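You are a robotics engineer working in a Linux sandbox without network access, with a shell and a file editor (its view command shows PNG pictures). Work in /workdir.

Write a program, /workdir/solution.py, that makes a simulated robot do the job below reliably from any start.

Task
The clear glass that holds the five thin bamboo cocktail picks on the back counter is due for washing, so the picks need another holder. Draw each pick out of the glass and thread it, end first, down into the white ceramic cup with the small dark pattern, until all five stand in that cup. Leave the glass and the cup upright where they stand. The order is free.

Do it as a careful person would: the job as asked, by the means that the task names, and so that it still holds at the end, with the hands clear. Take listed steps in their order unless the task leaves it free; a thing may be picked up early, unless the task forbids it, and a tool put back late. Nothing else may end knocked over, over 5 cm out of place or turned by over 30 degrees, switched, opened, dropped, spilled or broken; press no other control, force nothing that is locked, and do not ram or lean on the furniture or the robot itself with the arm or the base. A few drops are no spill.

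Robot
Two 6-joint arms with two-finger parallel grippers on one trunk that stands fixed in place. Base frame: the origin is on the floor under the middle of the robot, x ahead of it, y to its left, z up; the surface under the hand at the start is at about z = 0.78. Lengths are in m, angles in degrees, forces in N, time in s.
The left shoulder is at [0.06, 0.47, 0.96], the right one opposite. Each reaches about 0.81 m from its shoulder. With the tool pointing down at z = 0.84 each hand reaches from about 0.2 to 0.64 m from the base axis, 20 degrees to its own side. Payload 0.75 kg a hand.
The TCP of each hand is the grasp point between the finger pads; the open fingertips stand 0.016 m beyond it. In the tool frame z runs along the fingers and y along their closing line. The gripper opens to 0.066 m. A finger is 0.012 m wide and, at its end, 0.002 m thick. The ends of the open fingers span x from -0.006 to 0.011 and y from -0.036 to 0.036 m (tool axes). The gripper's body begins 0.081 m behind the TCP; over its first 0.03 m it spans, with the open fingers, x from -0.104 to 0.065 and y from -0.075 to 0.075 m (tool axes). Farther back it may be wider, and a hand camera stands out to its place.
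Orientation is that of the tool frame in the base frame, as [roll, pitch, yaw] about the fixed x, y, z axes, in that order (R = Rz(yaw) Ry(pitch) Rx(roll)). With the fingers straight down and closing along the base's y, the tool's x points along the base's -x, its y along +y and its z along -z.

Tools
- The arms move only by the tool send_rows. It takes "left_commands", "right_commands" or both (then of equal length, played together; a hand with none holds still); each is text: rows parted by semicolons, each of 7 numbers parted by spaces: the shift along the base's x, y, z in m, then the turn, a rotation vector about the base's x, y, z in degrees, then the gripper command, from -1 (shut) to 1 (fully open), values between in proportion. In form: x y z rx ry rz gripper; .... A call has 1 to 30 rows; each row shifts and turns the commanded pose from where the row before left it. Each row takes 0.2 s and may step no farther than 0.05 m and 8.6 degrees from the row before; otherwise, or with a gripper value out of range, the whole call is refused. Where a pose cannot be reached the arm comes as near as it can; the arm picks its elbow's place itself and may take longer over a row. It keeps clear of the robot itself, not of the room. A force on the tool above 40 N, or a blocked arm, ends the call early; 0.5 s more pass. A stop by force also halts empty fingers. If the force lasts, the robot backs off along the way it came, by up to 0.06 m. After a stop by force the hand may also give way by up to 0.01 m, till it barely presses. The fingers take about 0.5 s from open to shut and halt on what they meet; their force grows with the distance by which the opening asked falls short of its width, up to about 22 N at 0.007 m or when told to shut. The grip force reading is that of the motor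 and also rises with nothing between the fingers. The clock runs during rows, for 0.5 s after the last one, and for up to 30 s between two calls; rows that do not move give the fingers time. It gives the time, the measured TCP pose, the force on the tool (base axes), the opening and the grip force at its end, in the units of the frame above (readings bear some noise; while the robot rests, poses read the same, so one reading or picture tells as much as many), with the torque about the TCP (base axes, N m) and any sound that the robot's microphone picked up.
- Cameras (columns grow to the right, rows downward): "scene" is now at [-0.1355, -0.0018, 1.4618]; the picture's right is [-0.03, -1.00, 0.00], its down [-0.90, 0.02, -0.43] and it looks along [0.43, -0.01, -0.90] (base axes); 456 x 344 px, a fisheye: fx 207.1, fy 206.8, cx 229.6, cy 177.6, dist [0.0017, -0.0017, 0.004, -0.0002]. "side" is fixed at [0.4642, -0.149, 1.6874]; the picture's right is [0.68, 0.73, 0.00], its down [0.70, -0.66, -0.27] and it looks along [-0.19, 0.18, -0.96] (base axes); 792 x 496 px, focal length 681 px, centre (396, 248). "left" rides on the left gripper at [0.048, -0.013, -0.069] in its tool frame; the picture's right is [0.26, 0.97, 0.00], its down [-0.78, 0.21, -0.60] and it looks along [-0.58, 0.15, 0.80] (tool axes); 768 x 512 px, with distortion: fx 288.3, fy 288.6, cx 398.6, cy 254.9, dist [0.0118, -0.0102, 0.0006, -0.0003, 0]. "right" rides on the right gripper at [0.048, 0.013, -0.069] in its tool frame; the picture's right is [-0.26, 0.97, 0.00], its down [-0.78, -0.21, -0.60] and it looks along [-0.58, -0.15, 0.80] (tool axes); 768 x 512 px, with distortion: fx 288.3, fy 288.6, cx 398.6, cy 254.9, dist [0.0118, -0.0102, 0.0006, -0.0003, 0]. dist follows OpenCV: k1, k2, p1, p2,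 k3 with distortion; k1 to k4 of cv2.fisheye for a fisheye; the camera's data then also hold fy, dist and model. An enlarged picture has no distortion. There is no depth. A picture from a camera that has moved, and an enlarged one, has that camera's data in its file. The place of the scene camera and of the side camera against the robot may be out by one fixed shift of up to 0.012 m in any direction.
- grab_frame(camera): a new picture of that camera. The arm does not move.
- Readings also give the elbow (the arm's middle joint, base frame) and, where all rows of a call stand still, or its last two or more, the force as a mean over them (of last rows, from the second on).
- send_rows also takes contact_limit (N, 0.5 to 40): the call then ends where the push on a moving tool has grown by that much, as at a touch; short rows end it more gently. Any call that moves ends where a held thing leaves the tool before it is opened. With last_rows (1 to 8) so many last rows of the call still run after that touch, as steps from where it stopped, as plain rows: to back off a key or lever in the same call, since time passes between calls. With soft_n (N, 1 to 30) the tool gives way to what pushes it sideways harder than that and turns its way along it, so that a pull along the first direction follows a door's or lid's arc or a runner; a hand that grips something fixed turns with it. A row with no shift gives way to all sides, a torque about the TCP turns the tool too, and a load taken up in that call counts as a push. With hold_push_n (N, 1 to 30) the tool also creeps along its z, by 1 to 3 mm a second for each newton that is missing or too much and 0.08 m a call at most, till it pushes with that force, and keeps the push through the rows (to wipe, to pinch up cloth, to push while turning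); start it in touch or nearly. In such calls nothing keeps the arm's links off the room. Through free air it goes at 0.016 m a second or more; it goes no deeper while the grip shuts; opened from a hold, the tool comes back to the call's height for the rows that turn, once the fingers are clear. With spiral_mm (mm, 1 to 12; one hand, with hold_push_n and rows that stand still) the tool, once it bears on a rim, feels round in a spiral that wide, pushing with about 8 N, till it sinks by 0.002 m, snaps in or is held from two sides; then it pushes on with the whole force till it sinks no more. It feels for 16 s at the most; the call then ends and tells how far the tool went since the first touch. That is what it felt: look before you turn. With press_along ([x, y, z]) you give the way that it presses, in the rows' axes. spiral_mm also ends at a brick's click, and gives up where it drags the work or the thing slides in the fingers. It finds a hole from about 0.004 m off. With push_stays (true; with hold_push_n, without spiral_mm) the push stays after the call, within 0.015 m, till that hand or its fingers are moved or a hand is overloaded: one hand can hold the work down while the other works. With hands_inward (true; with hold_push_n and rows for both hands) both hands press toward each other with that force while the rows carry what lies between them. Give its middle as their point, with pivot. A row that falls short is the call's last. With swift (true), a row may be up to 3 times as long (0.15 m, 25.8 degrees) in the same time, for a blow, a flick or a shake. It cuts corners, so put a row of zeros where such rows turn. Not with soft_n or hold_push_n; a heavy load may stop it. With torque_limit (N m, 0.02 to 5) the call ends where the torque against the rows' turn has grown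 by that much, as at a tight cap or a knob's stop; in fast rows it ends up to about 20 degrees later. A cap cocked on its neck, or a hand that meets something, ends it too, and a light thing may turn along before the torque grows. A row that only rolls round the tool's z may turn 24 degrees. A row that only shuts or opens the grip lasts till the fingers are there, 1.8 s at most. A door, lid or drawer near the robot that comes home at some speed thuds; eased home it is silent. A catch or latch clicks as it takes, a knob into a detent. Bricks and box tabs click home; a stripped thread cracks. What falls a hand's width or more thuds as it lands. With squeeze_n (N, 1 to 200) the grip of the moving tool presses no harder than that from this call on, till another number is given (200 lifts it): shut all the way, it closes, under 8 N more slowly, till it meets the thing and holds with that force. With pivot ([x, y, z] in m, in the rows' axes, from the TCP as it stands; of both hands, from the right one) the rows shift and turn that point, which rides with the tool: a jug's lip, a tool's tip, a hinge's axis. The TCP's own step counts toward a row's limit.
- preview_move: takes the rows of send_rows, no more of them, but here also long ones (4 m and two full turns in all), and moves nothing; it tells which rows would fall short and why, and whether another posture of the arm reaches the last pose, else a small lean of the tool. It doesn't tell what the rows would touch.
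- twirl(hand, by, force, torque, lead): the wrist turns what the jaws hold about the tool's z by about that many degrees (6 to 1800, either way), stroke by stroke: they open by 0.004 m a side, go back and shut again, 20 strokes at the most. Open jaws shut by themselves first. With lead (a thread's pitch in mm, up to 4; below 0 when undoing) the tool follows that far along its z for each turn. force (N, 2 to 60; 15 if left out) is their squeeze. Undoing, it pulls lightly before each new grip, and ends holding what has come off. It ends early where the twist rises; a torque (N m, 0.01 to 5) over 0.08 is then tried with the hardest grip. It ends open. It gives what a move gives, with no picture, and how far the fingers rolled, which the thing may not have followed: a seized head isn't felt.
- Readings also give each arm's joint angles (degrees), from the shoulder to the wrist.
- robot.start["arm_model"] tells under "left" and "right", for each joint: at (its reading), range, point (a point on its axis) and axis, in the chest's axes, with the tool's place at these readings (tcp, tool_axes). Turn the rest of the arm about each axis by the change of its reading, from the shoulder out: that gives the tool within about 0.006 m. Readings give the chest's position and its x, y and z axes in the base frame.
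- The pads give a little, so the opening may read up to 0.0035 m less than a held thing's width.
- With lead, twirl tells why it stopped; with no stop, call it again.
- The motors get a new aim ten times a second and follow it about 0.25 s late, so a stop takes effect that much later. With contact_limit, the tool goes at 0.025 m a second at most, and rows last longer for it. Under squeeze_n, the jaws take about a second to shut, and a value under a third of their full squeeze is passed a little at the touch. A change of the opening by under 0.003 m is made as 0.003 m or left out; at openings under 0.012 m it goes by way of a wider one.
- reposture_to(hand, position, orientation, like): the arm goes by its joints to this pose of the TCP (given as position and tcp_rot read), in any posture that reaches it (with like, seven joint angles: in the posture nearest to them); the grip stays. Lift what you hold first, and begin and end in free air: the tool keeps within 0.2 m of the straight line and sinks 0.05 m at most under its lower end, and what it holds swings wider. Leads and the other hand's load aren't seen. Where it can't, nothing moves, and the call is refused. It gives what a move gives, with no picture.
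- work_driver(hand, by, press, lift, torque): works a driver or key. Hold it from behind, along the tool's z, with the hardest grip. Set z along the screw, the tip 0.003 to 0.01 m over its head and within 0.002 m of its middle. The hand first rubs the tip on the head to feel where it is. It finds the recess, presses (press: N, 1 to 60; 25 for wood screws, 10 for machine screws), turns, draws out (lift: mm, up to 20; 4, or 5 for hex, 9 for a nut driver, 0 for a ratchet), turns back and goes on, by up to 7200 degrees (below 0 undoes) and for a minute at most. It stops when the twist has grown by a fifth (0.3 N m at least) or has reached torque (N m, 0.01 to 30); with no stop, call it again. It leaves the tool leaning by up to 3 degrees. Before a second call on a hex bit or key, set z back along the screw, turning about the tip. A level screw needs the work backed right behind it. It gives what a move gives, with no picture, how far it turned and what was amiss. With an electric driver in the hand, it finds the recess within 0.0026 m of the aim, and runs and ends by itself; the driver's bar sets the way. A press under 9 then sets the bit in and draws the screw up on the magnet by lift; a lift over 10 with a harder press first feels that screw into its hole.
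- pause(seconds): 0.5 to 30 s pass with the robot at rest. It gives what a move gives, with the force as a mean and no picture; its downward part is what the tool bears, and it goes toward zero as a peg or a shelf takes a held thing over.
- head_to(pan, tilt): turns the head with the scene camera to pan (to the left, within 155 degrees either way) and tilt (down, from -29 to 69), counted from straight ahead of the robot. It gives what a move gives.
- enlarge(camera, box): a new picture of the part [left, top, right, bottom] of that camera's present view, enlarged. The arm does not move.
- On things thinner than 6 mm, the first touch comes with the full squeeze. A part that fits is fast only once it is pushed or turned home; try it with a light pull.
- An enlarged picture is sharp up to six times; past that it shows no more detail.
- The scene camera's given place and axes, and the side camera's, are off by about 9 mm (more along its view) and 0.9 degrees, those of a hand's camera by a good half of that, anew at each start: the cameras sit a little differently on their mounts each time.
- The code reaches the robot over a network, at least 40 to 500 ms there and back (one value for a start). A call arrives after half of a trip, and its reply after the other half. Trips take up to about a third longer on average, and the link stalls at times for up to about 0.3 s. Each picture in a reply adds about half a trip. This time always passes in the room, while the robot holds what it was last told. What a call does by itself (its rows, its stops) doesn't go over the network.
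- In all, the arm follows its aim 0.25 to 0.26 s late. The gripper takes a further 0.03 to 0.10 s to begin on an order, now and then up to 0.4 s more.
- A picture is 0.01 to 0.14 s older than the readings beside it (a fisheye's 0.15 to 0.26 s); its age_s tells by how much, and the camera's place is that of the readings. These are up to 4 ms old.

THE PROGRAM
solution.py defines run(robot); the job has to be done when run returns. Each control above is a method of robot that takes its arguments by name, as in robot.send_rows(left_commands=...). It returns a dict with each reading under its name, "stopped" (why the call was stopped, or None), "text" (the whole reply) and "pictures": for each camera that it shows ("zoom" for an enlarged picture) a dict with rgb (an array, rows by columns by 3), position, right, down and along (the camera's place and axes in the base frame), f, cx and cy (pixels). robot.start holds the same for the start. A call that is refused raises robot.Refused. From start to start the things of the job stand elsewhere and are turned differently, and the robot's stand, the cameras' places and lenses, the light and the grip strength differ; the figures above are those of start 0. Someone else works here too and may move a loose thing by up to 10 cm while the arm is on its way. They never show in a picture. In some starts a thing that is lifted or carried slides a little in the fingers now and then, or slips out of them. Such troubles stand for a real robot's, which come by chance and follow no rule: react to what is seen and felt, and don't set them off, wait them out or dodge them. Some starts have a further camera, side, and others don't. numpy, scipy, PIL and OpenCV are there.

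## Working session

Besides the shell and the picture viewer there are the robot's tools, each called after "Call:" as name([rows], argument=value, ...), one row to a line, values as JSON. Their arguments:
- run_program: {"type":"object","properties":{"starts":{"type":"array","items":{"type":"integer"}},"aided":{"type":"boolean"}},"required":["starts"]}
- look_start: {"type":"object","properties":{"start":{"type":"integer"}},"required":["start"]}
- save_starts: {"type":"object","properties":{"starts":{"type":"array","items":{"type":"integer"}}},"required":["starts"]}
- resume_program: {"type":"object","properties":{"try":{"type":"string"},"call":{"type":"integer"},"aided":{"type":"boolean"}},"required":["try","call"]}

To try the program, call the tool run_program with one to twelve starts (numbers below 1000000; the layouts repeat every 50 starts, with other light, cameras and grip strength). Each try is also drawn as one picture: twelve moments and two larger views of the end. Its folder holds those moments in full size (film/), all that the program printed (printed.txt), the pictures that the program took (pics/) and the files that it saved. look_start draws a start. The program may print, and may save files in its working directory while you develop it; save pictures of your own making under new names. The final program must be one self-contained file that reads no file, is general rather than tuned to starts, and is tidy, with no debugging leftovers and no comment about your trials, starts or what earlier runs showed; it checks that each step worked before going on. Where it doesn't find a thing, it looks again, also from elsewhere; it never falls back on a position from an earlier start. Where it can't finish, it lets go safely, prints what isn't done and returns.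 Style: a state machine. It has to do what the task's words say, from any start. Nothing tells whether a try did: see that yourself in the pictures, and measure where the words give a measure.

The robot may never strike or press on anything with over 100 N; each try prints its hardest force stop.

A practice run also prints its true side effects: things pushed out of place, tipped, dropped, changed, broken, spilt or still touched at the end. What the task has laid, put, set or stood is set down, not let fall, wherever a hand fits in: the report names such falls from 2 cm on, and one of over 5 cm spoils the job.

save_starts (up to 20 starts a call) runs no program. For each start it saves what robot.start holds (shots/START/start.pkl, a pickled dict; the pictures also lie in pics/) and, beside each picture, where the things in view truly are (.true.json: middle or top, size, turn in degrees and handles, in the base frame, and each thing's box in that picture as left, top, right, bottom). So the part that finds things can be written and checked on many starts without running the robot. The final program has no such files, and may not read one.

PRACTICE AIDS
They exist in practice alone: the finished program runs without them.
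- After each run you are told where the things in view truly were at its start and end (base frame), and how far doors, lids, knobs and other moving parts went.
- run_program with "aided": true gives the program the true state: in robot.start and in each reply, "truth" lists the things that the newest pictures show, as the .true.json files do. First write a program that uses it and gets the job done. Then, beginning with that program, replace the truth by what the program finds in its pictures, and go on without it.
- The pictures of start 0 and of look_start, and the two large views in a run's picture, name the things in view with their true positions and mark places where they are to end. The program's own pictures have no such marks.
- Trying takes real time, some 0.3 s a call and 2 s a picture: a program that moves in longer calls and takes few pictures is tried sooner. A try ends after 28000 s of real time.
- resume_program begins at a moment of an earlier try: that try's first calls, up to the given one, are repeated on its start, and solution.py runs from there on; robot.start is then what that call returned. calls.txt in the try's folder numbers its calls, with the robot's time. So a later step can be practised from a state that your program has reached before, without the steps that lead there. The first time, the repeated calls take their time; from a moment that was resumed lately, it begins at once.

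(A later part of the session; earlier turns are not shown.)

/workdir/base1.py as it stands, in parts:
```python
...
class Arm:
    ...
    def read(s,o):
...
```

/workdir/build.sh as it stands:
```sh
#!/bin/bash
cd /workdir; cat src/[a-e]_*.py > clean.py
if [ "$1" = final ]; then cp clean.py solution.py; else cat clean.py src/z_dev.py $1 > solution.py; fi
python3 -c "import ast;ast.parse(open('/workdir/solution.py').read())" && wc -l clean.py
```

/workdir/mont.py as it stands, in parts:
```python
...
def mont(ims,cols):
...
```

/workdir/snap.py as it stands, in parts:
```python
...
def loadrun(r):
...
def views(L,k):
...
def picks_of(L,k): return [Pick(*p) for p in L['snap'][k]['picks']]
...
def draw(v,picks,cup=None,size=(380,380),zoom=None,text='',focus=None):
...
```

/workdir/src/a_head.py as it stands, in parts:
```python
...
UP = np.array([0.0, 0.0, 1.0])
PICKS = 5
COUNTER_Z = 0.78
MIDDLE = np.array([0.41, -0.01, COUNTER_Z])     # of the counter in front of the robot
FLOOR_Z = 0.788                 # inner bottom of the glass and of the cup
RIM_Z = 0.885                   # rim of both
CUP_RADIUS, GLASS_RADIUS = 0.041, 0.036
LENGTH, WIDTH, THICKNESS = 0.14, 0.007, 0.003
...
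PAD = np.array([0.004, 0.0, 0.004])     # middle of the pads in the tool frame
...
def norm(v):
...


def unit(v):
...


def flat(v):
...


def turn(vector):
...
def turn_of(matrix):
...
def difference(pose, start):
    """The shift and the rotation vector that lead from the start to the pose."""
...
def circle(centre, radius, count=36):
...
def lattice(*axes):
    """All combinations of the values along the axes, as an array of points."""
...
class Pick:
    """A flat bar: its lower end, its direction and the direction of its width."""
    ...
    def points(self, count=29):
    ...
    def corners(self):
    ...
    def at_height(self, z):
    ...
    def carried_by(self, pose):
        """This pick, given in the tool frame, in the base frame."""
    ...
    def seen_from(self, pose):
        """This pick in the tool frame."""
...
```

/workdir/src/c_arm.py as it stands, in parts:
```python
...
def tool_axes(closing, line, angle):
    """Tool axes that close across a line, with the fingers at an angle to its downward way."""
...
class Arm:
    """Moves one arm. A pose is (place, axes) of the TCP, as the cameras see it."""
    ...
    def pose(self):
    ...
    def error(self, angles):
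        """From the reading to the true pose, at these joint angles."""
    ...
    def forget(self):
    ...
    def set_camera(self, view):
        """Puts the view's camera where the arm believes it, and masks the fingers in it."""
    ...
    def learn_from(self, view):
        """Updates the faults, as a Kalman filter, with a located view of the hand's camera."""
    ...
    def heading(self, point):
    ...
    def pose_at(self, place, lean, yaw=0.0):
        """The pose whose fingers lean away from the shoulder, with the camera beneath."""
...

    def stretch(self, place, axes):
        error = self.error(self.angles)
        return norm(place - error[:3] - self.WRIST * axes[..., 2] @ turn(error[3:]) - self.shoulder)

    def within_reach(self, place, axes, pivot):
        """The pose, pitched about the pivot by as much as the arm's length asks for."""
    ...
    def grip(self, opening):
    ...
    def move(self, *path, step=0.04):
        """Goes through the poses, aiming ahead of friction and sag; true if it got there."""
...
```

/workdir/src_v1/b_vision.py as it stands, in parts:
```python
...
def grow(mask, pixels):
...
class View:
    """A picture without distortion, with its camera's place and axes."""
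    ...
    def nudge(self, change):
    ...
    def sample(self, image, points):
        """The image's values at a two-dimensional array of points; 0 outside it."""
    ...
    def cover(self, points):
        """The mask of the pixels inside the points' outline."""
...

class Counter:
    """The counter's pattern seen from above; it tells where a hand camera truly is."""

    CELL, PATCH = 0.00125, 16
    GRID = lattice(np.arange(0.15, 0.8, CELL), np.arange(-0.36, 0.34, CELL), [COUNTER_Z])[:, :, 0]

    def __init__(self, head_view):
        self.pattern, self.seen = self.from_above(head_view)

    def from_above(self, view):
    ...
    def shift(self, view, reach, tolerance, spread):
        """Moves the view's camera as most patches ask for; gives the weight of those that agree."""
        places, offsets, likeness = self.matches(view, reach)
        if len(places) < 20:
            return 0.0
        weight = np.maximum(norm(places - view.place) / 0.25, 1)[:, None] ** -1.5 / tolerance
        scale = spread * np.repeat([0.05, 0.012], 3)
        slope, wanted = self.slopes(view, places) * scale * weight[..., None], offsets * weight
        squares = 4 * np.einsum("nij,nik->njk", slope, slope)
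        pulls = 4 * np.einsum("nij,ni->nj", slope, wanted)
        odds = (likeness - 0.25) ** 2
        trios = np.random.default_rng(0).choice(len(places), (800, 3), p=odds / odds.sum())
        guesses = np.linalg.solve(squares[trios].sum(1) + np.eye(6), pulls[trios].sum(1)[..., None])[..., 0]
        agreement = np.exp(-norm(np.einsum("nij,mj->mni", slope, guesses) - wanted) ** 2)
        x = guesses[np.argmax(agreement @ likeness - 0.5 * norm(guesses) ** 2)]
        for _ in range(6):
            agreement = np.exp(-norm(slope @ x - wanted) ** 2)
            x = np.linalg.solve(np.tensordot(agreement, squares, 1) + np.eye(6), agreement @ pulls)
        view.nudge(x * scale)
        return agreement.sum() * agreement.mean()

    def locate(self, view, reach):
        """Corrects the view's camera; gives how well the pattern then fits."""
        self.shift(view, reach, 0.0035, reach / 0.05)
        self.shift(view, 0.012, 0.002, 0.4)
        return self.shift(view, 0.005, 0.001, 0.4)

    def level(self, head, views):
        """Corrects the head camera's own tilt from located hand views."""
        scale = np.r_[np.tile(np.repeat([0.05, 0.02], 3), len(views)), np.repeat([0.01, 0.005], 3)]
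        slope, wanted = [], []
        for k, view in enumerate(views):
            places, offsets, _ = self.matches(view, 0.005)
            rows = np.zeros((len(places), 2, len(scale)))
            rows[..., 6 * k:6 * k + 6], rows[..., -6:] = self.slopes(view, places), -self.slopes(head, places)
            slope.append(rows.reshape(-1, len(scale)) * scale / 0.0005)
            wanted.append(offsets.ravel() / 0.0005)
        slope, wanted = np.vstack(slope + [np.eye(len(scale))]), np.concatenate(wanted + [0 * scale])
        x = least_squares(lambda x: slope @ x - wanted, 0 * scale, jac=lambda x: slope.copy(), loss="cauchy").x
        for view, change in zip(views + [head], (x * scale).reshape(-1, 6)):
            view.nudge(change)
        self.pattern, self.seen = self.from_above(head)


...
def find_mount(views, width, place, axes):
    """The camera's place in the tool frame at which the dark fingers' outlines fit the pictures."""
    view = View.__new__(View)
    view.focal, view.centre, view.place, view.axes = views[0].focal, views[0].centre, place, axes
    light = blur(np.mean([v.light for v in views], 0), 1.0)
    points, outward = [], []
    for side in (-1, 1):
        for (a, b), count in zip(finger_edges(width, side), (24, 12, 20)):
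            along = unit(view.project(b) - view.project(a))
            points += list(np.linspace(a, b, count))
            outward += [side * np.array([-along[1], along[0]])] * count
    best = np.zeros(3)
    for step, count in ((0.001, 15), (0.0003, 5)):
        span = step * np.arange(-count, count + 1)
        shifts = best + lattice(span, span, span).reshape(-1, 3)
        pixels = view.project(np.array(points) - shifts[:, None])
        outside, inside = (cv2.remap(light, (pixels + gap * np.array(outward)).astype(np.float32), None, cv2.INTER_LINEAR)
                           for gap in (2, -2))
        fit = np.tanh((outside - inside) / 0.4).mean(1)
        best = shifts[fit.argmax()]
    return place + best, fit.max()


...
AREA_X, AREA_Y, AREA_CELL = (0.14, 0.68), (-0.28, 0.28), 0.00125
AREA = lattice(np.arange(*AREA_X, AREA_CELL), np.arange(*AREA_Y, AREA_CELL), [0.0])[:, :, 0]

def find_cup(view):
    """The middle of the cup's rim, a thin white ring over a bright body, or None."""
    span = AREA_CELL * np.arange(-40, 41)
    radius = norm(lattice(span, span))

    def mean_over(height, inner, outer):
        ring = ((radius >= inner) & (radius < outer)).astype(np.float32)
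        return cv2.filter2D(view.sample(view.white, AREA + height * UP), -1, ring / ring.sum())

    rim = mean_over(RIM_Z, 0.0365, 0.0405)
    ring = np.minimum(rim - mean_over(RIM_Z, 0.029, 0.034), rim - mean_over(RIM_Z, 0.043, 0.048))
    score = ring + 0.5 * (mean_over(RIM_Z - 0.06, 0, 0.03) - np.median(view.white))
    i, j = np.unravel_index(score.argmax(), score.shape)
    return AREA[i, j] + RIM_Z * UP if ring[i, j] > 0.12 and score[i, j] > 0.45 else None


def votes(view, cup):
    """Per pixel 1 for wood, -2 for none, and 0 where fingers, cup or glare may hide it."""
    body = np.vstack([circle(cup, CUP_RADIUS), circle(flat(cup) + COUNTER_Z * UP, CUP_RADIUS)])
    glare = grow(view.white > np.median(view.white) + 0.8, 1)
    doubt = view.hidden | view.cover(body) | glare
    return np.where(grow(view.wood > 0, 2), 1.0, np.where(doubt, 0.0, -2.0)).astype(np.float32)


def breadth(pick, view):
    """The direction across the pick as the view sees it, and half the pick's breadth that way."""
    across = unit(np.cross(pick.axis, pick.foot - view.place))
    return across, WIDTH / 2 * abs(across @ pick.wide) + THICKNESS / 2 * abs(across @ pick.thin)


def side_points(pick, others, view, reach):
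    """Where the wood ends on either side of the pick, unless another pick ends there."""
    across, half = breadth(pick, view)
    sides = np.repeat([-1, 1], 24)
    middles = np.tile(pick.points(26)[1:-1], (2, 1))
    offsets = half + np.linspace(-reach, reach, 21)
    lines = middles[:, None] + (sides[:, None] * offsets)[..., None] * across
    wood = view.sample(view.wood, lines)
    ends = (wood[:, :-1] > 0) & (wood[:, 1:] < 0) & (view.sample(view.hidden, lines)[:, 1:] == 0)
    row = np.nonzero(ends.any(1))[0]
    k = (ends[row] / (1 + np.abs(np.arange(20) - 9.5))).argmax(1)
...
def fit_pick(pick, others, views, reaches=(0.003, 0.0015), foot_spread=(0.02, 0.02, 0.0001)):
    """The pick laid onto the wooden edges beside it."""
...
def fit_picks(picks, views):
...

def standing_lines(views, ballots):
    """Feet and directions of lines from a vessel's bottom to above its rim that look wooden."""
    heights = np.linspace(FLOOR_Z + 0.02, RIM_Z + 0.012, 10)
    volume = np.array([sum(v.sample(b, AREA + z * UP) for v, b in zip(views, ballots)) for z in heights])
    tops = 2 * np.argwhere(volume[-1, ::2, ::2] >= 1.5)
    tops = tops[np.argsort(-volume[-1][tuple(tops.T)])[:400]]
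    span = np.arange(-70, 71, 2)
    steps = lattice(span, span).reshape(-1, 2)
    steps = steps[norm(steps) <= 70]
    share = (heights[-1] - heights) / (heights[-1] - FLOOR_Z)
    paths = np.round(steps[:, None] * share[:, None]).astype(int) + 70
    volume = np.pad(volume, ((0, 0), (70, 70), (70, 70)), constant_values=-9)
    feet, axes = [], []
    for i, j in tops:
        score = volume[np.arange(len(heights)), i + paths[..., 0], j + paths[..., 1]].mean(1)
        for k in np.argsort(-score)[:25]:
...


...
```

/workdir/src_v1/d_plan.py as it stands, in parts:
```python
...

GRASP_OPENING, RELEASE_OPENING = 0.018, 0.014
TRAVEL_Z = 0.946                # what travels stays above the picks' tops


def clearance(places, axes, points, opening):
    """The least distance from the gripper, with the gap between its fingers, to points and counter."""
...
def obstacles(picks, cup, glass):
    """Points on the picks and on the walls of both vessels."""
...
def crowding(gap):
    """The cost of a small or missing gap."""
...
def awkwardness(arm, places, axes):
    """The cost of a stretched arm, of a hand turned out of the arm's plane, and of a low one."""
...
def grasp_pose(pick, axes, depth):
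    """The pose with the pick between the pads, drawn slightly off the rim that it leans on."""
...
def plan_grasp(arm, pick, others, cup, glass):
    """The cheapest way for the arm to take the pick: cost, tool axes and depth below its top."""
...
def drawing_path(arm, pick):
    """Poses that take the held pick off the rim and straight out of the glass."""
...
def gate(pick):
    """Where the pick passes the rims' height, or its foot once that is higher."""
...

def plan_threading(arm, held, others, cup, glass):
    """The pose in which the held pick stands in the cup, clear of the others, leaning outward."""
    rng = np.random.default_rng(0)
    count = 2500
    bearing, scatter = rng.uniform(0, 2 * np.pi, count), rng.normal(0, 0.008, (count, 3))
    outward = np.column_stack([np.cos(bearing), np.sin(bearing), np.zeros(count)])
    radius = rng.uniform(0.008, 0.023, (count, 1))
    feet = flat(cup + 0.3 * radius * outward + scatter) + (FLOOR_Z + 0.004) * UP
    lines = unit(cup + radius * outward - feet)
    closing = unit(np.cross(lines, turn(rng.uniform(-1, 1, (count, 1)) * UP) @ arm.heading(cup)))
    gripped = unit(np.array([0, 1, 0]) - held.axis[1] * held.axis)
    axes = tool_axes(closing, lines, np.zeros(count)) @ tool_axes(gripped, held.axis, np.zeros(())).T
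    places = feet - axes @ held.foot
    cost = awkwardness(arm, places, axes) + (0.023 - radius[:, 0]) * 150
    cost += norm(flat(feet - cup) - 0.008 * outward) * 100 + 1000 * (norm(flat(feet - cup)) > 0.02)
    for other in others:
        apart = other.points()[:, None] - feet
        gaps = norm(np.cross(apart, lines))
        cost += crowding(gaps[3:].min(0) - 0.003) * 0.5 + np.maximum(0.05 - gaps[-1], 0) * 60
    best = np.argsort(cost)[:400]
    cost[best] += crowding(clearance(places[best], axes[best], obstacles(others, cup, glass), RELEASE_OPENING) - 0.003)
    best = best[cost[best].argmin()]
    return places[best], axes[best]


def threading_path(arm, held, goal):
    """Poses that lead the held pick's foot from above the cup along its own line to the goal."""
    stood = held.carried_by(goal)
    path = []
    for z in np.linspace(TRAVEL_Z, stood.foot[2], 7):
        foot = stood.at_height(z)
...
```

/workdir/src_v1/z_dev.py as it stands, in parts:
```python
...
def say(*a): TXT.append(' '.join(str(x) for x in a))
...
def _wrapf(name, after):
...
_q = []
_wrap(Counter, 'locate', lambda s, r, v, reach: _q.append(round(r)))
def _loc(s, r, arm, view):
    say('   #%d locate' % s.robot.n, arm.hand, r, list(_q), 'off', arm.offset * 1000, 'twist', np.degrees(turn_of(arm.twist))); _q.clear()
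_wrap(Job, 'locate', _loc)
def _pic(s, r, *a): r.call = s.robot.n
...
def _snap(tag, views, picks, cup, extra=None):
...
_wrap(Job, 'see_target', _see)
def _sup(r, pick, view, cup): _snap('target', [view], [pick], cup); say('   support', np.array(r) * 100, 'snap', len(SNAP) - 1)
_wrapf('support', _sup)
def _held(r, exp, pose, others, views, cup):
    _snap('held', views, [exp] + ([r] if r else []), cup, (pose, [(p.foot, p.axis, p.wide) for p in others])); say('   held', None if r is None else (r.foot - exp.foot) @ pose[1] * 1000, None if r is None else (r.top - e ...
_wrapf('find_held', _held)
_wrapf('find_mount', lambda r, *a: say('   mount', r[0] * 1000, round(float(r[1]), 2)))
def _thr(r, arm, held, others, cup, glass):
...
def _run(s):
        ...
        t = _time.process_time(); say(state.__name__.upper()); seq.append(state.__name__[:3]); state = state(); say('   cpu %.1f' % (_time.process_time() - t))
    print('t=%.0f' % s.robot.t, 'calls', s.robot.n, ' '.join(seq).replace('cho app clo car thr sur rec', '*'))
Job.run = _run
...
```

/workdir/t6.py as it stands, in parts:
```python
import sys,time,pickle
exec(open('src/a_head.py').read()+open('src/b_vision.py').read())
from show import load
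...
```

```bash
cd /workdir && python3 - <<'E'
p='src/b_vision.py'; s=open(p).read()
a=s.index('    def locate(self, view, reach):'); b=s.index('    def level(self')
s=s[:a]+'''    def locate(self, view, reach):
        """Corrects the view's camera; gives how alike the two patterns then are."""
        if reach > 0.01:
            self.shift(view, reach, 0.0035, reach / 0.05)
        self.shift(view, 0.008, 0.0015, 0.15)
        self.shift(view, 0.004, 0.001, 0.15)
        pattern, seen = self.from_above(view)
        weight = (seen & self.seen) * np.minimum(0.3 / norm(self.GRID - view.place), 1) ** 3
        mine, theirs = (np.sum(weight * p * p) + 1 for p in (pattern, self.pattern))
        return np.sum(weight * pattern * self.pattern) / np.sqrt(mine * theirs)

'''+s[b:]
s=s.replace('''        """Moves the view's camera as most patches ask for; gives the weight of those that agree."""''','''        """Moves the view's camera as most patches ask for."""''')
s=s.replace('''        if len(places) < 20:
            return 0.0
''','''        if len(places) < 20:
            return
''')
s=s.replace('''        view.nudge(x * scale)
        return agreement.sum() * agreement.mean()
''','''        view.nudge(x * scale)
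''')
a=s.index('def find_cup(view):'); b=s.index('def breadth(')
s=s[:a]+'''def find_cup(view):
    """The middle of the cup's rim, a thin white ring, or None."""
    span = AREA_CELL * np.arange(-40, 41)
    x, y = np.meshgrid(span, span)
    radius, sector = np.hypot(x, y), np.round(np.arctan2(y, x) * 8 / np.pi) % 16
    white = view.sample(view.white, AREA + RIM_Z * UP) - np.median(view.white)
    score = 0
    for k in range(16):
        arcs = [((np.abs(radius - r) < 0.0018) & (sector == k)).astype(np.float32) for r in (0.032, 0.0388, 0.045)]
        inside, rim, outside = (cv2.filter2D(white, -1, arc / arc.sum()) for arc in arcs)
        score = score + np.tanh(10 * (rim - np.maximum(inside, outside))) * (rim > 0.3) / 16
    return AREA.reshape(-1, 3)[score.argmax()] + RIM_Z * UP if score.max() > 0.55 else None


def behind_wall(cup, place, points):
    """Whether the cup's wall stands between the place and each of the points."""
    low = points[..., 2:] < RIM_Z
    start = (points - cup)[..., :2]
    way = (place - points)[..., :2] * low * (RIM_Z - points[..., 2:]) / (place[2] - points[..., 2:] + 1e-9)
    share = np.clip(-(start * way).sum(-1) / ((way * way).sum(-1) + 1e-12), 0, 1)
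    return low[..., 0] & (norm(start + share[..., None] * way) < CUP_RADIUS + 0.002) \\
        & (np.maximum(norm(start), norm(start + way)) > CUP_RADIUS - 0.006)


class Witness:
    """Tells of points: 1 for wood, -2 for none, and 0 where fingers, glare or the cup may hide it."""

    def __init__(self, view, cup):
        self.view, self.cup = view, cup
        self.body = view.cover(np.vstack([circle(cup, CUP_RADIUS), circle(flat(cup) + COUNTER_Z * UP, CUP_RADIUS)]))
        glare = grow(view.white > np.median(view.white) + 0.8, 1) & ~self.body
        self.votes = np.where(grow(view.wood > 0, 2), 1.0, np.where(view.hidden | glare, 0.0, -2.0))

    def visible(self, points):
        near = self.view.sample(self.body, points) > 0
        near[near] = behind_wall(self.cup, self.view.place, points[near])
        return ~near

    def ask(self, points):
        return self.view.sample(self.votes, points) * self.visible(points)


'''+s[b:]
a=s.index('def standing_lines(')
s=s[:a]+'''def standing_lines(witnesses, cup):
    """Feet and directions of lines from a vessel's bottom to above its rim that look wooden."""
    heights = np.linspace(FLOOR_Z + 0.02, RIM_Z + 0.012, 10)
    volume = np.array([sum(w.ask(AREA + z * UP) for w in witnesses) for z in heights])
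    tops = 2 * np.argwhere(volume[-1, ::2, ::2] >= 1.5)
    tops = tops[np.argsort(-volume[-1][tuple(tops.T)])[:400]]
    span = np.arange(-70, 71, 2)
    steps = lattice(span, span).reshape(-1, 2)
    steps = steps[norm(steps) <= 70]
    share = (heights[-1] - heights) / (heights[-1] - FLOOR_Z)
    paths = np.round(steps[:, None] * share[:, None]).astype(int) + 70
    volume = np.pad(volume, ((0, 0), (70, 70), (70, 70)), constant_values=-9)
    feet, axes = [], []
    for i, j in tops:
        score = volume[np.arange(len(heights)), i + paths[..., 0], j + paths[..., 1]].mean(1)
        at_foot, at_rim = (norm((AREA[i, j] - cup)[:2] + AREA_CELL * steps * part) < CUP_RADIUS - 0.002 for part in (1, 0.11))
        score[at_foot != at_rim] = -99
        for k in np.argsort(-score)[:25]:
            foot = AREA[i, j] + [*(AREA_CELL * steps[k]), FLOOR_Z]
            feet.append(foot)
            axes.append(AREA[i, j] + heights[-1] * UP - foot)
    return np.reshape(feet, (-1, 3)), unit(np.reshape(axes, (-1, 3)))


def find_picks(views, cup):
    """The standing picks: lines are taken one by one for as long as they explain more wood."""
    witnesses = [Witness(view, cup) for view in views]
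    feet, axes = standing_lines(witnesses, cup)
    if not len(feet):
        return []
    lines = feet[:, None] + axes[:, None] * np.linspace(0.02, LENGTH - 0.004, 24)[:, None]
    against = sum(np.minimum(w.ask(lines), 0) for w in witnesses).mean(1)

    def new_wood(points, known):
        share = []
        for view, witness in zip(views, witnesses):
            wood = view.wood > 0
            for pick in known:
                wood &= ~grow(view.cover(pick.corners()), 2)
            share.append((view.sample(wood, points) * witness.visible(points)).mean(1))
        return np.sum(share, 0)

    picks = []
    for _ in range(PICKS + 2):
        gain = new_wood(lines, picks) + against
        best = gain.argmax()
        if gain[best] < 0.3:
            break
        picks.append(fit_pick(Pick(feet[best], axes[best]), [], views))
        against[best] = -9
    picks = fit_picks(picks, views)
    while picks:
        own = [new_wood(p.points()[None, 4:], [q for q in picks if q is not p])[0] for p in picks]
        if min(own) > 0.3 and len(picks) <= PICKS:
            break
        picks.pop(int(np.argmin(own)))
    return picks


def confirms(view, pick, cup):
    """Whether the view shows the pick's upper half where it is thought to be."""
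    votes = Witness(view, cup).ask(pick.points()[None, 14:-1])
    return (votes > 0.5).sum() > 3 * (votes < -0.5).sum() + 2


def find_held(expected, pose, views, before):
    """The pick in the fingers, which may have turned or slid since it was taken, or None."""
    place, axes = pose
    hanging = (place + axes @ PAD - expected.foot) @ expected.axis
    options = lattice(np.arange(-60, 61) * 0.015, np.arange(-3, 4) * 0.012, np.arange(-2, 3) * 0.002).reshape(-1, 3)
    swing, lean, along = options.T[..., None]
    forward = np.cross(axes[:, 1], expected.axis)
    downward = unit(-expected.axis + np.tan(swing) * forward + lean * axes[:, 1])
    starts = expected.foot + hanging * expected.axis + along * forward
    lengths = np.arange(0.02, 0.16, 0.002)
    lines = starts[:, None] + downward[:, None] * lengths[:, None]
    hand, head = (np.where(grow(view.wood > 0, 1), 1.0, -1.0) * ~view.hidden for view in views)
    head[grow(before.wood > 0, 3)] = 0
    total = np.cumsum(views[1].sample(head, lines), 1)
    total -= np.minimum.accumulate(total, 1)
    total += np.cumsum(views[0].sample(hand, lines) * np.clip(1.2 - 10 * lengths, 0, 0.5), 1)
    total -= 200 * np.abs(lengths - hanging) + 3 * norm(options / [0.2, 0.036, 0.004])[:, None]
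    best, end = np.unravel_index(total.argmax(), total.shape)
    return Pick(lines[best, end], -downward[best], expected.wide) if total.max() > 8 else None
'''
open(p,'w').write(s)
E
./build.sh; cat > t12.py <<'E'
# re-run recognition on the surveys of a run and compare with the truth
import sys,time
from snap import *
def compare(L,k,P,cup):
    T=L['snap'][k]['extra']; tc=np.array([t['centre'] for t in T if t['name']=='patterned cup'])[0]
    off=flat(cup-tc); TP=[(np.array(t['centre'])+off,t.get('tilt',0)) for t in T if t['name']=='bamboo pick' and t['centre'][2]>0.7]
    out=[]; used=set()
    for c,t in TP:
        d=[norm(p.foot+0.07*p.axis-c) for p in P]; j=int(np.argmin(d)) if P else -1
        inc='C' if norm(flat(c-cup))<0.04 else 'g'
        if j<0 or d[j]>0.006 or j in used: out.append('%s:MISS'%inc)
        else: used.add(j); out.append('%s:%.0f/%+.0f'%(inc,d[j]*1000,np.degrees(np.arccos(P[j].axis[2]))-t))
    out+=['GHOST'+('C' if norm(P[j].at_height(RIM_Z)-cup)<0.041 else 'g') for j in range(len(P)) if j not in used]
    return ' '.join(sorted(out))
if __name__=='__main__':
  for run in sys.argv[1:]:
    L=loadrun(run)
    for k,s in enumerate(L['snap']):
        if s['tag']!='survey': continue
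        V=views(L,k); t=time.time(); cup=find_cup(V[-1]); P=find_picks(V,cup); t=time.time()-t
        print(run,k,'%.1fs'%t,compare(L,k,P,cup),'  | old',compare(L,k,picks_of(L,k),s['cup']).count('MISS'))
E
python3 t12.py 008_start21 008_start2
```

```text
1020 clean.py
008_start21 0 3.3s g:1/+1 g:1/-1 g:2/-1 g:3/-2 g:3/-3   | old 0
008_start21 4 3.4s C:1/-0 g:1/-0 g:2/-0 g:2/-0 g:2/-1   | old 0
008_start21 8 3.0s C:1/-0 C:MISS GHOSTC g:2/-0 g:2/-0 g:2/-1   | old 1
008_start21 12 3.0s C:0/+0 C:2/+2 C:6/+2 g:2/-0 g:2/-0   | old 2
008_start21 16 2.9s C:4/+2 C:5/-3 C:MISS C:MISS GHOSTC g:4/-0   | old 3
008_start21 21 3.0s C:3/+0 C:4/-2 C:MISS C:MISS C:MISS GHOSTC GHOSTC   | old 4
008_start21 23 3.4s C:3/+0 C:4/-3 C:MISS C:MISS C:MISS GHOSTC GHOSTC   | old 4
008_start21 25 3.4s C:2/-0 C:5/+2 C:MISS C:MISS C:MISS GHOSTC GHOSTC   | old 4
008_start21 27 3.3s C:2/-2 C:3/+0 C:4/-4 C:MISS C:MISS GHOSTC GHOSTC   | old 3
008_start21 28 3.5s C:1/-1 C:3/+2 C:3/-1 C:MISS C:MISS GHOSTC   | old 4
008_start21 30 3.2s C:2/-0 C:4/-2 C:5/-2 C:MISS C:MISS GHOSTC   | old 3
008_start2 0 4.1s g:2/-0 g:3/+0 g:3/-0 g:3/-2 g:4/+0   | old 0
008_start2 4 2.9s g:2/-0 g:3/+0 g:3/-0 g:3/-1 g:3/-2   | old 0
008_start2 7 3.3s g:2/-1 g:2/-2 g:2/-2 g:3/-1 g:4/-2   | old 0
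008_start2 12 3.2s C:2/-0 g:2/+0 g:2/-0 g:2/-0 g:2/-0   | old 0
008_start2 22 3.3s C:1/+0 C:2/+1 g:2/-2 g:3/-0 g:3/-1   | old 0
008_start2 25 3.3s C:1/+0 C:2/+1 g:2/-1 g:3/-0 g:3/-3   | old 0
008_start2 28 3.8s C:1/+0 C:1/+0 GHOSTg g:2/-0 g:4/-2 g:MISS   | old 1
008_start2 37 3.4s C:1/+0 C:1/+1 C:2/-0 g:2/-0 g:3/+0   | old 1
008_start2 40 4.3s C:0/-0 C:1/+0 C:3/+1 g:2/-0 g:2/-2   | old 0
008_start2 45 3.1s C:1/+0 C:1/-0 C:1/-0 g:2/-1   | old 1
008_start2 52 2.7s C:1/+1 C:2/+0 C:2/+1 C:2/+1   | old 1
008_start2 57 3.7s C:1/-1 C:3/+3 C:4/+3 C:5/+2   | old 4
008_start2 59 3.2s C:0/-1 C:2/-0 C:2/-2 C:3/+0   | old 4
008_start2 61 4.2s C:5/+3 C:5/-12 C:MISS C:MISS GHOSTC GHOSTC GHOSTg   | old 4
008_start2 63 4.1s C:1/+0 C:1/+0 C:3/+0 C:3/+1   | old 4
008_start2 84 2.1s C:1/-0 C:2/+0 C:2/-0   | old 0
008_start2 85 2.2s C:1/+2 C:2/-1 C:4/-1   | old 0
008_start2 86 2.2s C:2/-0 C:3/+0 C:3/+1   | old 1
008_start2 88 2.2s C:1/+0 C:2/-0 C:3/+1   | old 0
008_start2 89 2.6s C:2/+1 C:3/-1 C:4/+0   | old 0
008_start2 90 2.5s C:1/+1 C:2/-0 C:4/+0   | old 0
```

```bash
cd /workdir && python3 - <<'E'
from snap import *
ims=[]
for run,k in(('008_start21',21),('008_start21',8),('008_start2',28)):
    L=loadrun(run); V=views(L,k); cup=find_cup(V[-1]); P=find_picks(V,cup)
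    for v in V:
        ims.append(draw(v,P,cup,(310,310),text='%d #%d'%(k,v.call)))
    if k==21:
        for v in V:
            v.pic=dict(v.pic); K=np.vstack([np.column_stack([np.diag(v.focal),v.centre]),UP]); v.pic.pop('dist',None); v.pic['rgb']=np.repeat((np.clip(v.wood*1000+128,0,255)).astype(np.uint8)[...,None],3,2); v.pic['rgb'][v.wood>0,2]=0
            ims.append(draw(v,[],cup,(310,310),text='wood',focus=np.vstack([p.points(3) for p in P]+[circle(cup,0.041,8)])))
cv2.imwrite('v/a.png',mont(ims,5))
E
```

```text
(no output)
```

View /workdir/v/a.png

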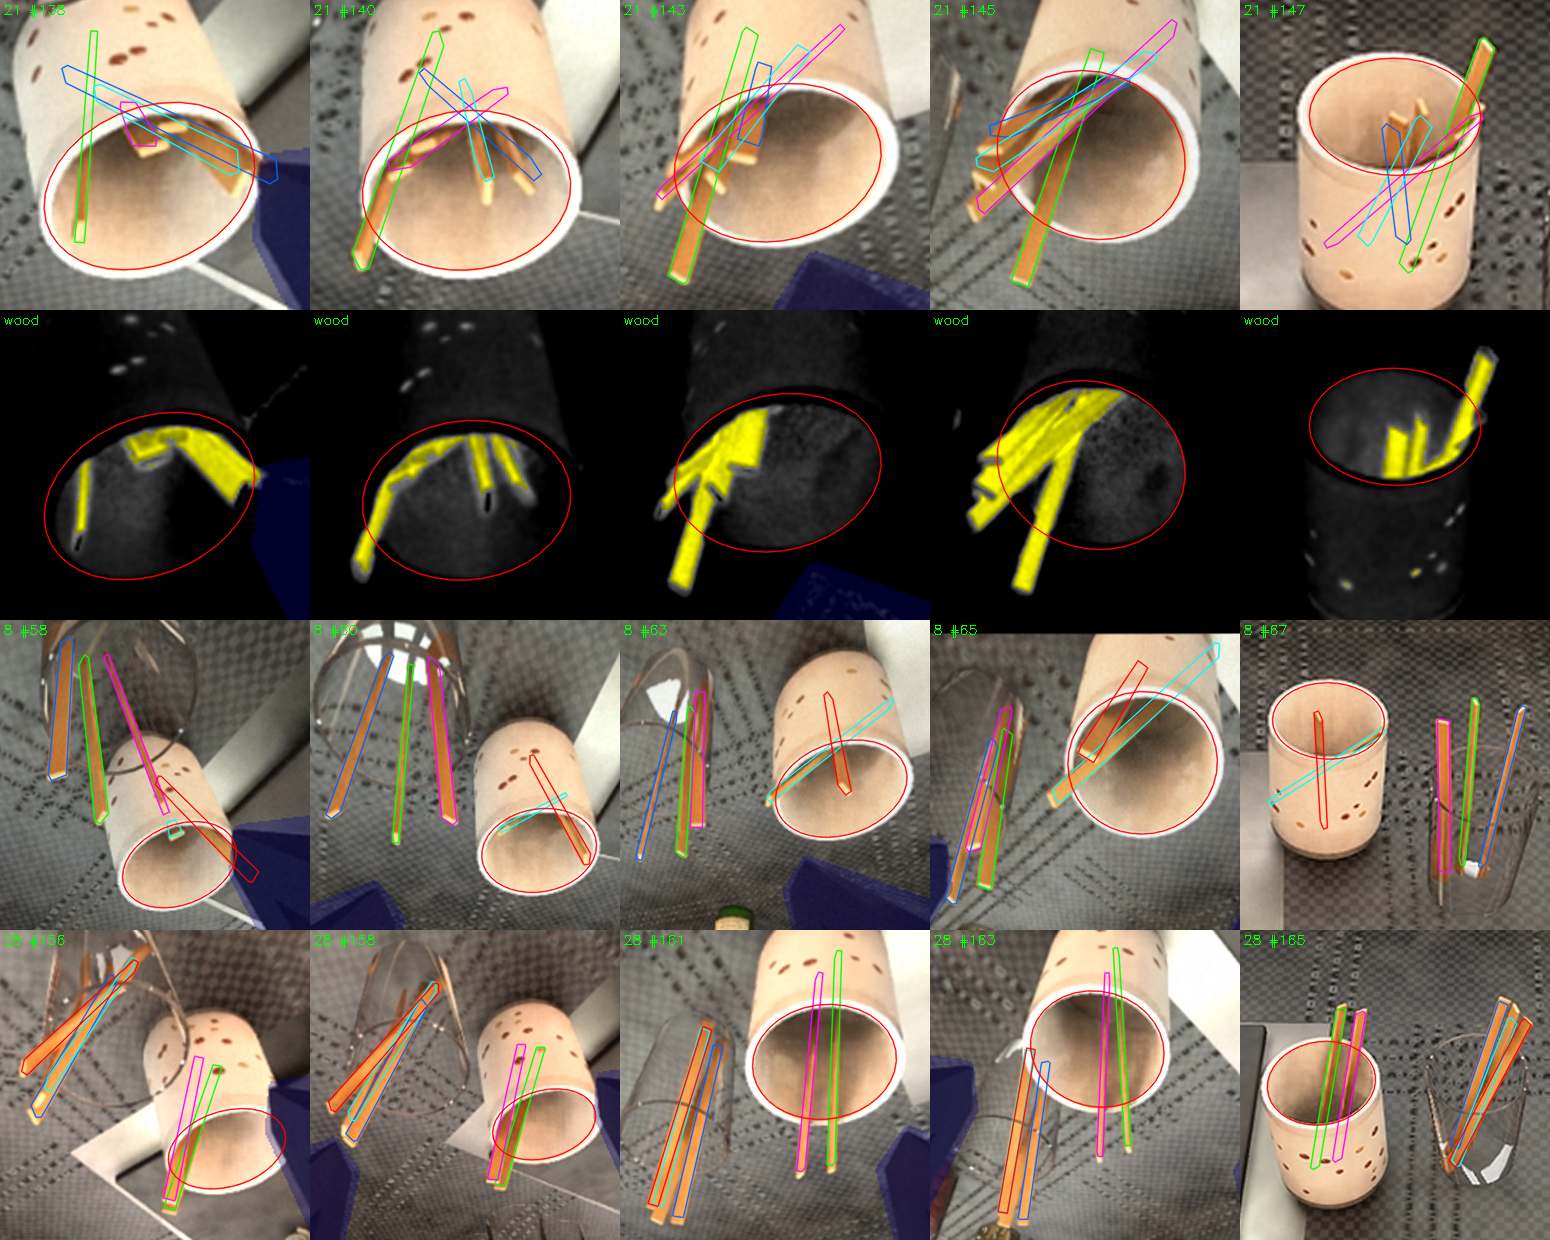

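```bash
cd /workdir && python3 - <<'E'
p='src/d_plan.py'; s=open(p).read()
a=s.index('def plan_threading(')
s=s[:a]+'''def plan_threading(arm, held, others, cup, glass):
    """The pose in which the held pick stands on a free side of the cup, leaning outward."""
    bearing, yaw = np.radians(lattice(np.arange(0, 360, 10), np.arange(-180, 180, 10)).reshape(-1, 2).T)
    outward = np.column_stack([np.cos(bearing), np.sin(bearing), 0 * bearing])
    feet = flat(cup) + 0.015 * outward + RELEASE_Z * UP
    lines = unit(cup + 0.025 * outward - feet)
    closing = unit(np.cross(lines, turn(yaw[:, None] * UP) @ arm.heading(cup)))
    gripped = unit(np.array([0, 1, 0]) - held.axis[1] * held.axis)
    axes = tool_axes(closing, lines, 0 * yaw) @ tool_axes(gripped, held.axis, np.zeros(())).T
    places = feet - axes @ held.foot
    cost = awkwardness(arm, places, axes)
    for other in others:
        gaps = norm(np.cross(other.points()[:, None] - feet, lines))
        cost += crowding(gaps.min(0) - 0.005) * 0.5 + np.maximum(0.05 - gaps[-1], 0) * 60
    best = np.argsort(cost)[:400]
    cost[best] += crowding(clearance(places[best], axes[best], obstacles(others, cup, glass), RELEASE_OPENING) - 0.003)
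    best = best[cost[best].argmin()]
    return places[best], axes[best]


def threading_path(arm, held, goal):
    """Poses that lead the held pick's foot down through the cup's middle and then out to the goal."""
    stood = held.carried_by(goal)
    path = []
    for z in np.r_[np.linspace(TRAVEL_Z, RELEASE_Z + 0.05, 5), RELEASE_Z + 0.015, RELEASE_Z]:
        inward = np.interp(z - RELEASE_Z, [0.015, 0.05], [0, 0.012])
        foot = stood.at_height(z) - inward * unit(flat(stood.axis))
        path.append(arm.within_reach(goal[0] + foot - stood.foot, goal[1], gate(Pick(foot, stood.axis))))
    return path
'''
s=s.replace('''GRASP_OPENING, RELEASE_OPENING = 0.018, 0.014
''','''GRASP_OPENING, RELEASE_OPENING = 0.018, 0.014
RELEASE_Z = FLOOR_Z + 0.005     # of a pick's foot
''')
open(p,'w').write(s)
p='src/c_arm.py'; s=open(p).read()
s=s.replace('''    def stretch(self, place, axes):''','''    def looking_at(self, point, lean, yaw):
        """A pose whose camera sees the point clear of the fingers and of the picture's edge."""
        axes = tool_axes(turn(np.radians(yaw) * UP) @ np.cross(UP, self.heading(point)), UP, np.radians(lean))
        return self.within_reach(point - axes @ (self.camera[0] + [-0.055, 0, 0.265]), axes, point)

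    def stretch(self, place, axes):''')
open(p,'w').write(s)
E
cat > src/e_job.py <<'E'
# ---------------------------------------------------------------- the job

class Job:
    """A state machine: each state is a method that gives the next state, or None at the end."""

    HEAD_BOX = [165, 105, 295, 235]
    SAFE_Z = 1.03

    def __init__(self, robot):
        self.robot = robot
        self.arms = [Arm(robot, hand) for hand in ("left", "right")]
        self.arm = self.counter = self.head_camera = self.cup = self.glass = None
        self.views, self.picks = [], []
        self.target = self.grasp = self.held = self.goal = None
        self.placed = self.rounds = self.doubts = self.tries = 0
        self.trouble = None

    def run(self):
        state = self.set_up
        while state:
            state = state()

    # Helpers

    def head_view(self):
        view = View(self.robot.enlarge(camera="scene", box=self.HEAD_BOX)["pictures"]["zoom"])
        if self.head_camera:
            view.place, view.axes = self.head_camera
        return view

    def hand_picture(self, arm):
        return View(self.robot.grab_frame(camera=arm.hand)["pictures"][arm.hand])

    def locate(self, arm, view, reaches=(0.008,)):
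        """Finds the hand's true pose from its view of the counter; false if the pattern won't fit."""
        arm.set_camera(view)
        best, expected, found = 0.12, (view.place, view.axes), None
        for reach in reaches:
            fit = self.counter.locate(view, reach)
            if fit > best + 0.08:
                best, found = fit, (reach, view.place, view.axes)
            view.place, view.axes = expected
            if best > 0.35:
                break
        if found:
            reach, view.place, view.axes = found
            if reach > reaches[0]:
                arm.forget()
            arm.learn_from(view)
        return found is not None

    def hand_view(self, arm):
        view = self.hand_picture(arm)
        self.locate(arm, view)
        return view

    def look_around(self, arm):
        """Takes pictures of the glass and of the cup, from other sides after each doubt."""
        lean, yaw = ((0, 0), (-8, 25), (8, -25))[self.doubts % 3]
        for thing, more in ((self.glass, 20), (self.cup, 10)):
            arm.move(arm.looking_at(flat(MIDDLE if thing is None else thing) + 0.86 * UP, lean + more, yaw))
            yield self.hand_picture(arm)
        self.park(arm)

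    def rise(self, arm):
        """Backs the hand out along its fingers and lifts it, if it is low."""
        place, axes = arm.pose
        if place[2] < self.SAFE_Z - 0.03:
            out = place - 0.05 * axes[:, 2]
            above = flat(out) + max(out[2], self.SAFE_Z) * UP
            arm.move(arm.within_reach(out, axes, out), arm.within_reach(above, axes, above), step=0.02)

    def park(self, arm):
        self.rise(arm)
        arm.opening = 0.066
        arm.move(arm.pose_at(np.array([0.32, 0.36 * np.sign(arm.shoulder[1]), 1.1]), 12))

    def in_cup(self, pick):
        return pick.axis[2] > 0.7 and norm(pick.at_height(RIM_Z) - self.cup) < CUP_RADIUS \
            and norm(flat(pick.foot - self.cup)) < CUP_RADIUS + 0.005

    def others(self, pick):
        return [other for other in self.picks if other is not pick]

    def let_go(self):
        self.arm.grip(RELEASE_OPENING)
        self.held = None

    def see_target(self):
        """Refines the target with a close view; false if it is not where it was."""
        view = self.hand_view(self.arm)
        far = [v for v in self.views if norm(flat(v.place - view.place)) > 0.09]
        others = self.others(self.target)
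        self.target = fit_pick(self.target, others, [view] + far)
        self.picks = others + [self.target]
        return confirms(view, self.target, self.cup)

    def see_held(self):
        """Measures the held pick and the cup anew; false if the fingers are empty."""
        views = [self.hand_view(self.arm), self.head_view()]
        self.follow_cup(views[1])
        pick = find_held(self.held.carried_by(self.arm.pose), self.arm.pose, views, self.views[-1])
        if pick is not None:
            self.held = pick.seen_from(self.arm.pose)
        return pick is not None or self.arm.width > 0.001

    def follow_cup(self, head):
        """Notes where the cup now stands, with the picks in it, unless it is hidden."""
        cup = find_cup(head)
        if cup is not None:
            self.picks = [Pick(p.foot + cup - self.cup, p.axis, p.wide) if self.in_cup(p) else p for p in self.picks]
            self.cup = cup

    # States

    def set_up(self):
        """Clears the head's view, then finds how the cameras truly sit."""
        self.robot.head_to(pan=0, tilt=50)
        for arm in self.arms:
            self.park(arm)
        head = self.head_view()
        self.counter, self.cup = Counter(head), find_cup(head)
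        located = {}
        for arm in self.arms:
            views = [View(self.robot.start["pictures"][arm.hand])]
            for view in self.look_around(arm):
                views.append(view)
                arm.camera = find_mount(views, arm.width, *arm.camera), arm.camera[1]
                if self.locate(arm, view, WIDE_SEARCH):
                    located[view] = arm
            arm.forget()
        self.counter.level(head, list(located))
        for view, arm in located.items():
            arm.learn_from(view)
        self.head_camera, self.views = (head.place, head.axes), list(located)
        return self.recognise

    def survey(self):
        """Looks at the vessels with both hands, the one that has just worked first."""
        self.views = []
        for arm in sorted(self.arms, key=lambda arm: arm is not self.arm):
            self.rise(arm)
            arm.opening = 0.066
            self.views += [view for view in self.look_around(arm) if self.locate(arm, view, WIDE_SEARCH)]
        return self.recognise

    def recognise(self):
        """Finds the cup and all picks, and decides what is left to do."""
        self.views.append(self.head_view())
        cup = find_cup(self.views[-1])
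        self.cup = self.cup if cup is None else cup
        self.picks = [] if cup is None else find_picks(self.views, cup)
        left = [pick for pick in self.picks if not self.in_cup(pick)]
        if left:
            self.glass = np.median([pick.at_height(RIM_Z) - 0.03 * unit(flat(pick.axis)) for pick in left], 0)
        self.rounds += 1
        if self.picks and not left and max(len(self.picks), self.placed) >= PICKS:
            return self.finish
        if self.rounds > 25 or self.doubts > 4:
            self.trouble = "only %d of the %d picks are seen to stand in the cup" % (len(self.picks) - len(left), PICKS)
            return self.finish
        if not left:
            self.doubts += 1
            return self.survey
        return self.choose

    def choose(self):
        """Chooses the arm and the pick that allow the freest grasp."""
        plans = [(plan_grasp(arm, pick, self.others(pick), self.cup, self.glass), arm, pick)
                 for pick in self.picks if not self.in_cup(pick) for arm in self.arms]
        (cost, *self.grasp), self.arm, self.target = min(plans, key=lambda plan: plan[0][0])
        if cost > 500:
            self.trouble = "a pick is out of reach"
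            return self.finish
        return self.approach

    def approach(self):
        """Lines the fingers up above the pick, then slides them down on either side of it."""
        arm = self.arm
        place, axes = grasp_pose(self.target, *self.grasp)
        gap = max(0.04, (TRAVEL_Z + 0.01 - place[2]) / -axes[2, 2])
        above = flat(place - gap * axes[:, 2]) + self.SAFE_Z * UP
        arm.opening = GRASP_OPENING
        arm.move(arm.within_reach(above, axes, above))
        if self.line_up(gap, [0.003, 0.0025, 0.01]) and self.line_up(0.0, [0.004, 0.002, 0.005]):
            return self.draw
        self.doubts += 1
        return self.survey

    def line_up(self, gap, tolerance):
        """Moves and looks until the hand is this far behind its grasp; false if that fails."""
        for _ in range(4):
            place, axes = grasp_pose(self.target, *self.grasp)
            if not (self.arm.move((place - gap * axes[:, 2], axes), step=0.012) and self.see_target()):
                return False
            place, axes = grasp_pose(self.target, *self.grasp)
            miss = norm(((place - self.arm.pose[0]) @ axes - gap * UP) / tolerance)
            if miss < 1:
                break
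        return miss < 2

    def draw(self):
        """Pinches the pick and draws it out."""
        arm = self.arm
        arm.grip(0.0)
        held = self.target.seen_from(arm.pose)
        self.held = Pick(held.foot * [1, 0, 1], held.axis * [1, 0, 1], [1, 0, 0] if arm.width < 0.005 else [0, 1, 0])
        self.picks = self.others(self.target)
        self.tries = 0
        arm.move(*drawing_path(arm, self.held.carried_by(arm.pose)), step=0.02)
        return self.carry

    def carry(self):
        """Brings the pick's foot above the cup, until the pictures show it there."""
        arm = self.arm
        for _ in range(4):
            self.goal = plan_threading(arm, self.held, self.picks, self.cup, self.glass)
            arm.move(threading_path(arm, self.held, self.goal)[0], step=0.025)
            cup, foot = self.cup, self.held.foot
            if not self.see_held():
                self.let_go()
                self.doubts += 1
                return self.survey
            if norm(self.cup - cup) < 0.01 and norm(self.held.foot - foot) < 0.015:
                break
        return self.thread

    def thread(self):
        """Lowers the pick to the cup's bottom, and lets it go only if it got there."""
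        arm = self.arm
        self.goal = plan_threading(arm, self.held, self.picks, self.cup, self.glass)
        path = threading_path(arm, self.held, self.goal)
        arrived = arm.move(*path[:-1], step=0.018) and arm.move(path[-1], step=0.008)
        self.follow_cup(self.head_view())
        pick = self.held.carried_by(arm.pose)
        self.tries += 1
        if self.in_cup(pick) and (pick.foot[2] < FLOOR_Z + 0.016 if arrived else self.tries > 2 and pick.foot[2] < 0.83):
            self.let_go()
            self.placed, self.doubts = self.placed + 1, 0
            return self.survey
        if self.tries > 5:
            self.trouble = "a pick would not go into the cup"
            return self.finish
        arm.move(*[pose for pose in path[::-1] if pose[0][2] > arm.pose[0][2]] or path[:1], step=0.02)
        return self.carry

    def finish(self):
        if self.trouble:
            print("Not done: %s." % self.trouble)
        else:
            print("All %d picks stand in the cup." % PICKS)


def run(robot):
    Job(robot).run()
E
python3 - <<'E'
p='/workdir/src/b_vision.py'; s=open(p).read()
s=s.replace("    return place + best, fit.max()\n","    return place + best\n")
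s=s.replace('''class Counter:''','''WIDE_SEARCH = (0.008, 0.06, 0.025)      # how far off on the counter a hand's view is sought


class Counter:''')
open(p,'w').write(s)
p='/workdir/src/z_dev.py'; s=open(p).read()
s=s.replace("_q.append(round(r)))","_q.append(round(float(r), 2)))")
s=s.replace('''def _loc(s, r, arm, view):
    say('   #%d locate' % s.robot.n, arm.hand, r, list(_q), 'off', arm.offset * 1000, 'twist', np.degrees(turn_of(arm.twist))); _q.clear()
''','''def _loc(s, r, arm, view, *a):
    e = arm.error(arm.angles); say('   #%d locate' % s.robot.n, arm.hand, r, list(_q), 'off', e[:3] * 1000, 'twist', np.degrees(e[3:]), 'innov', _inn[-1] if r else ''); _q.clear()
_inn = []
_learn0 = Arm.learn_from
def _learn(s, view):
    reading, angles = view.posture; axes = view.axes @ s.camera[1].T
    d = difference((view.place - axes @ s.camera[0], axes), reading) - s.error(angles); _inn.append('%.1f/%.1f' % (1000 * norm(d[:3]), np.degrees(norm(d[3:])))); _learn0(s, view)
Arm.learn_from = _learn
''')
s=s.replace('''def _sup(r, pick, view, cup): _snap('target', [view], [pick], cup); say('   support', np.array(r) * 100, 'snap', len(SNAP) - 1)
_wrapf('support', _sup)''','''def _sup(r, view, pick, cup):
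    v = Witness(view, cup).ask(pick.points()[None, 14:-1]); _snap('target', [view], [pick], cup); say('   support', (v > .5).sum(), (v < -.5).sum(), 'snap', len(SNAP) - 1)
_wrapf('confirms', _sup)''')
s=s.replace('''def _held(r, exp, pose, others, views, cup):
    _snap('held', views, [exp] + ([r] if r else []), cup, (pose, [(p.foot, p.axis, p.wide) for p in others]));''','''def _held(r, exp, pose, views, before):
    _snap('held', views + [before], [exp] + ([r] if r else []), None, pose);''')
s=s.replace("say('   mount', r[0] * 1000, round(float(r[1]), 2))","say('   mount', r * 1000)")
s=s.replace("cho app clo car thr sur rec","cho app dra car thr sur rec")
s=s.replace("_wrapf('find_mount'","_wrapf('find_cup', lambda r, v: say('   find_cup', None if r is None else r[:2] * 1000))\n_wrapf('find_mount'")
open(p,'w').write(s)
E
./build.sh && python3 - <<'E'
# offline check of the new find_held on run 008
import time
from snap import *
for run in('008_start21','008_start2'):
    L=loadrun(run); before=None; out=[]
    for k,s in enumerate(L['snap'][:45]):
        if s['tag']=='survey': before=views(L,k)[-1]; first=True
        if s['tag']=='held' and first:
            first=False; V=views(L,k); V[1].hidden[:]=False; exp=picks_of(L,k)[0]; pose=s['extra'][0]; t=time.time()
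            r=find_held(exp,pose,V,before); print(run,k,'%.2fs'%(time.time()-t),None if r is None else ((r.foot-exp.foot)@pose[1]*1000,(r.foot-exp.foot)@exp.axis*1000))
E
```

```text
1020 clean.py
008_start21 3 0.03s (array([-6.7, -5. , 18.4]), np.float64(-12.987026055188482))
008_start21 7 0.04s (array([-1.9,  0. ,  4.4]), np.float64(-2.9450377144385738))
008_start21 11 0.03s (array([ 0.4, -1.5,  0.7]), np.float64(-0.8105207937051764))
008_start21 15 0.03s (array([0. , 0. , 0.1]), np.float64(-0.05889399636564975))
008_start21 20 0.03s (array([0.2, 0. , 0.4]), np.float64(-0.4026188298323024))
008_start2 11 0.03s (array([-1.5, -0. ,  2.8]), np.float64(-2.5696139642552724))
008_start2 15 0.03s (array([ -4. ,  -1.2, -30.4]), np.float64(26.180661842430514))
008_start2 33 0.03s (array([-7.6, -3.1,  0.7]), np.float64(-0.02597086707343202))
008_start2 43 0.03s (array([-1.1, -3.5,  8.2]), np.float64(-7.013928105911792))
```

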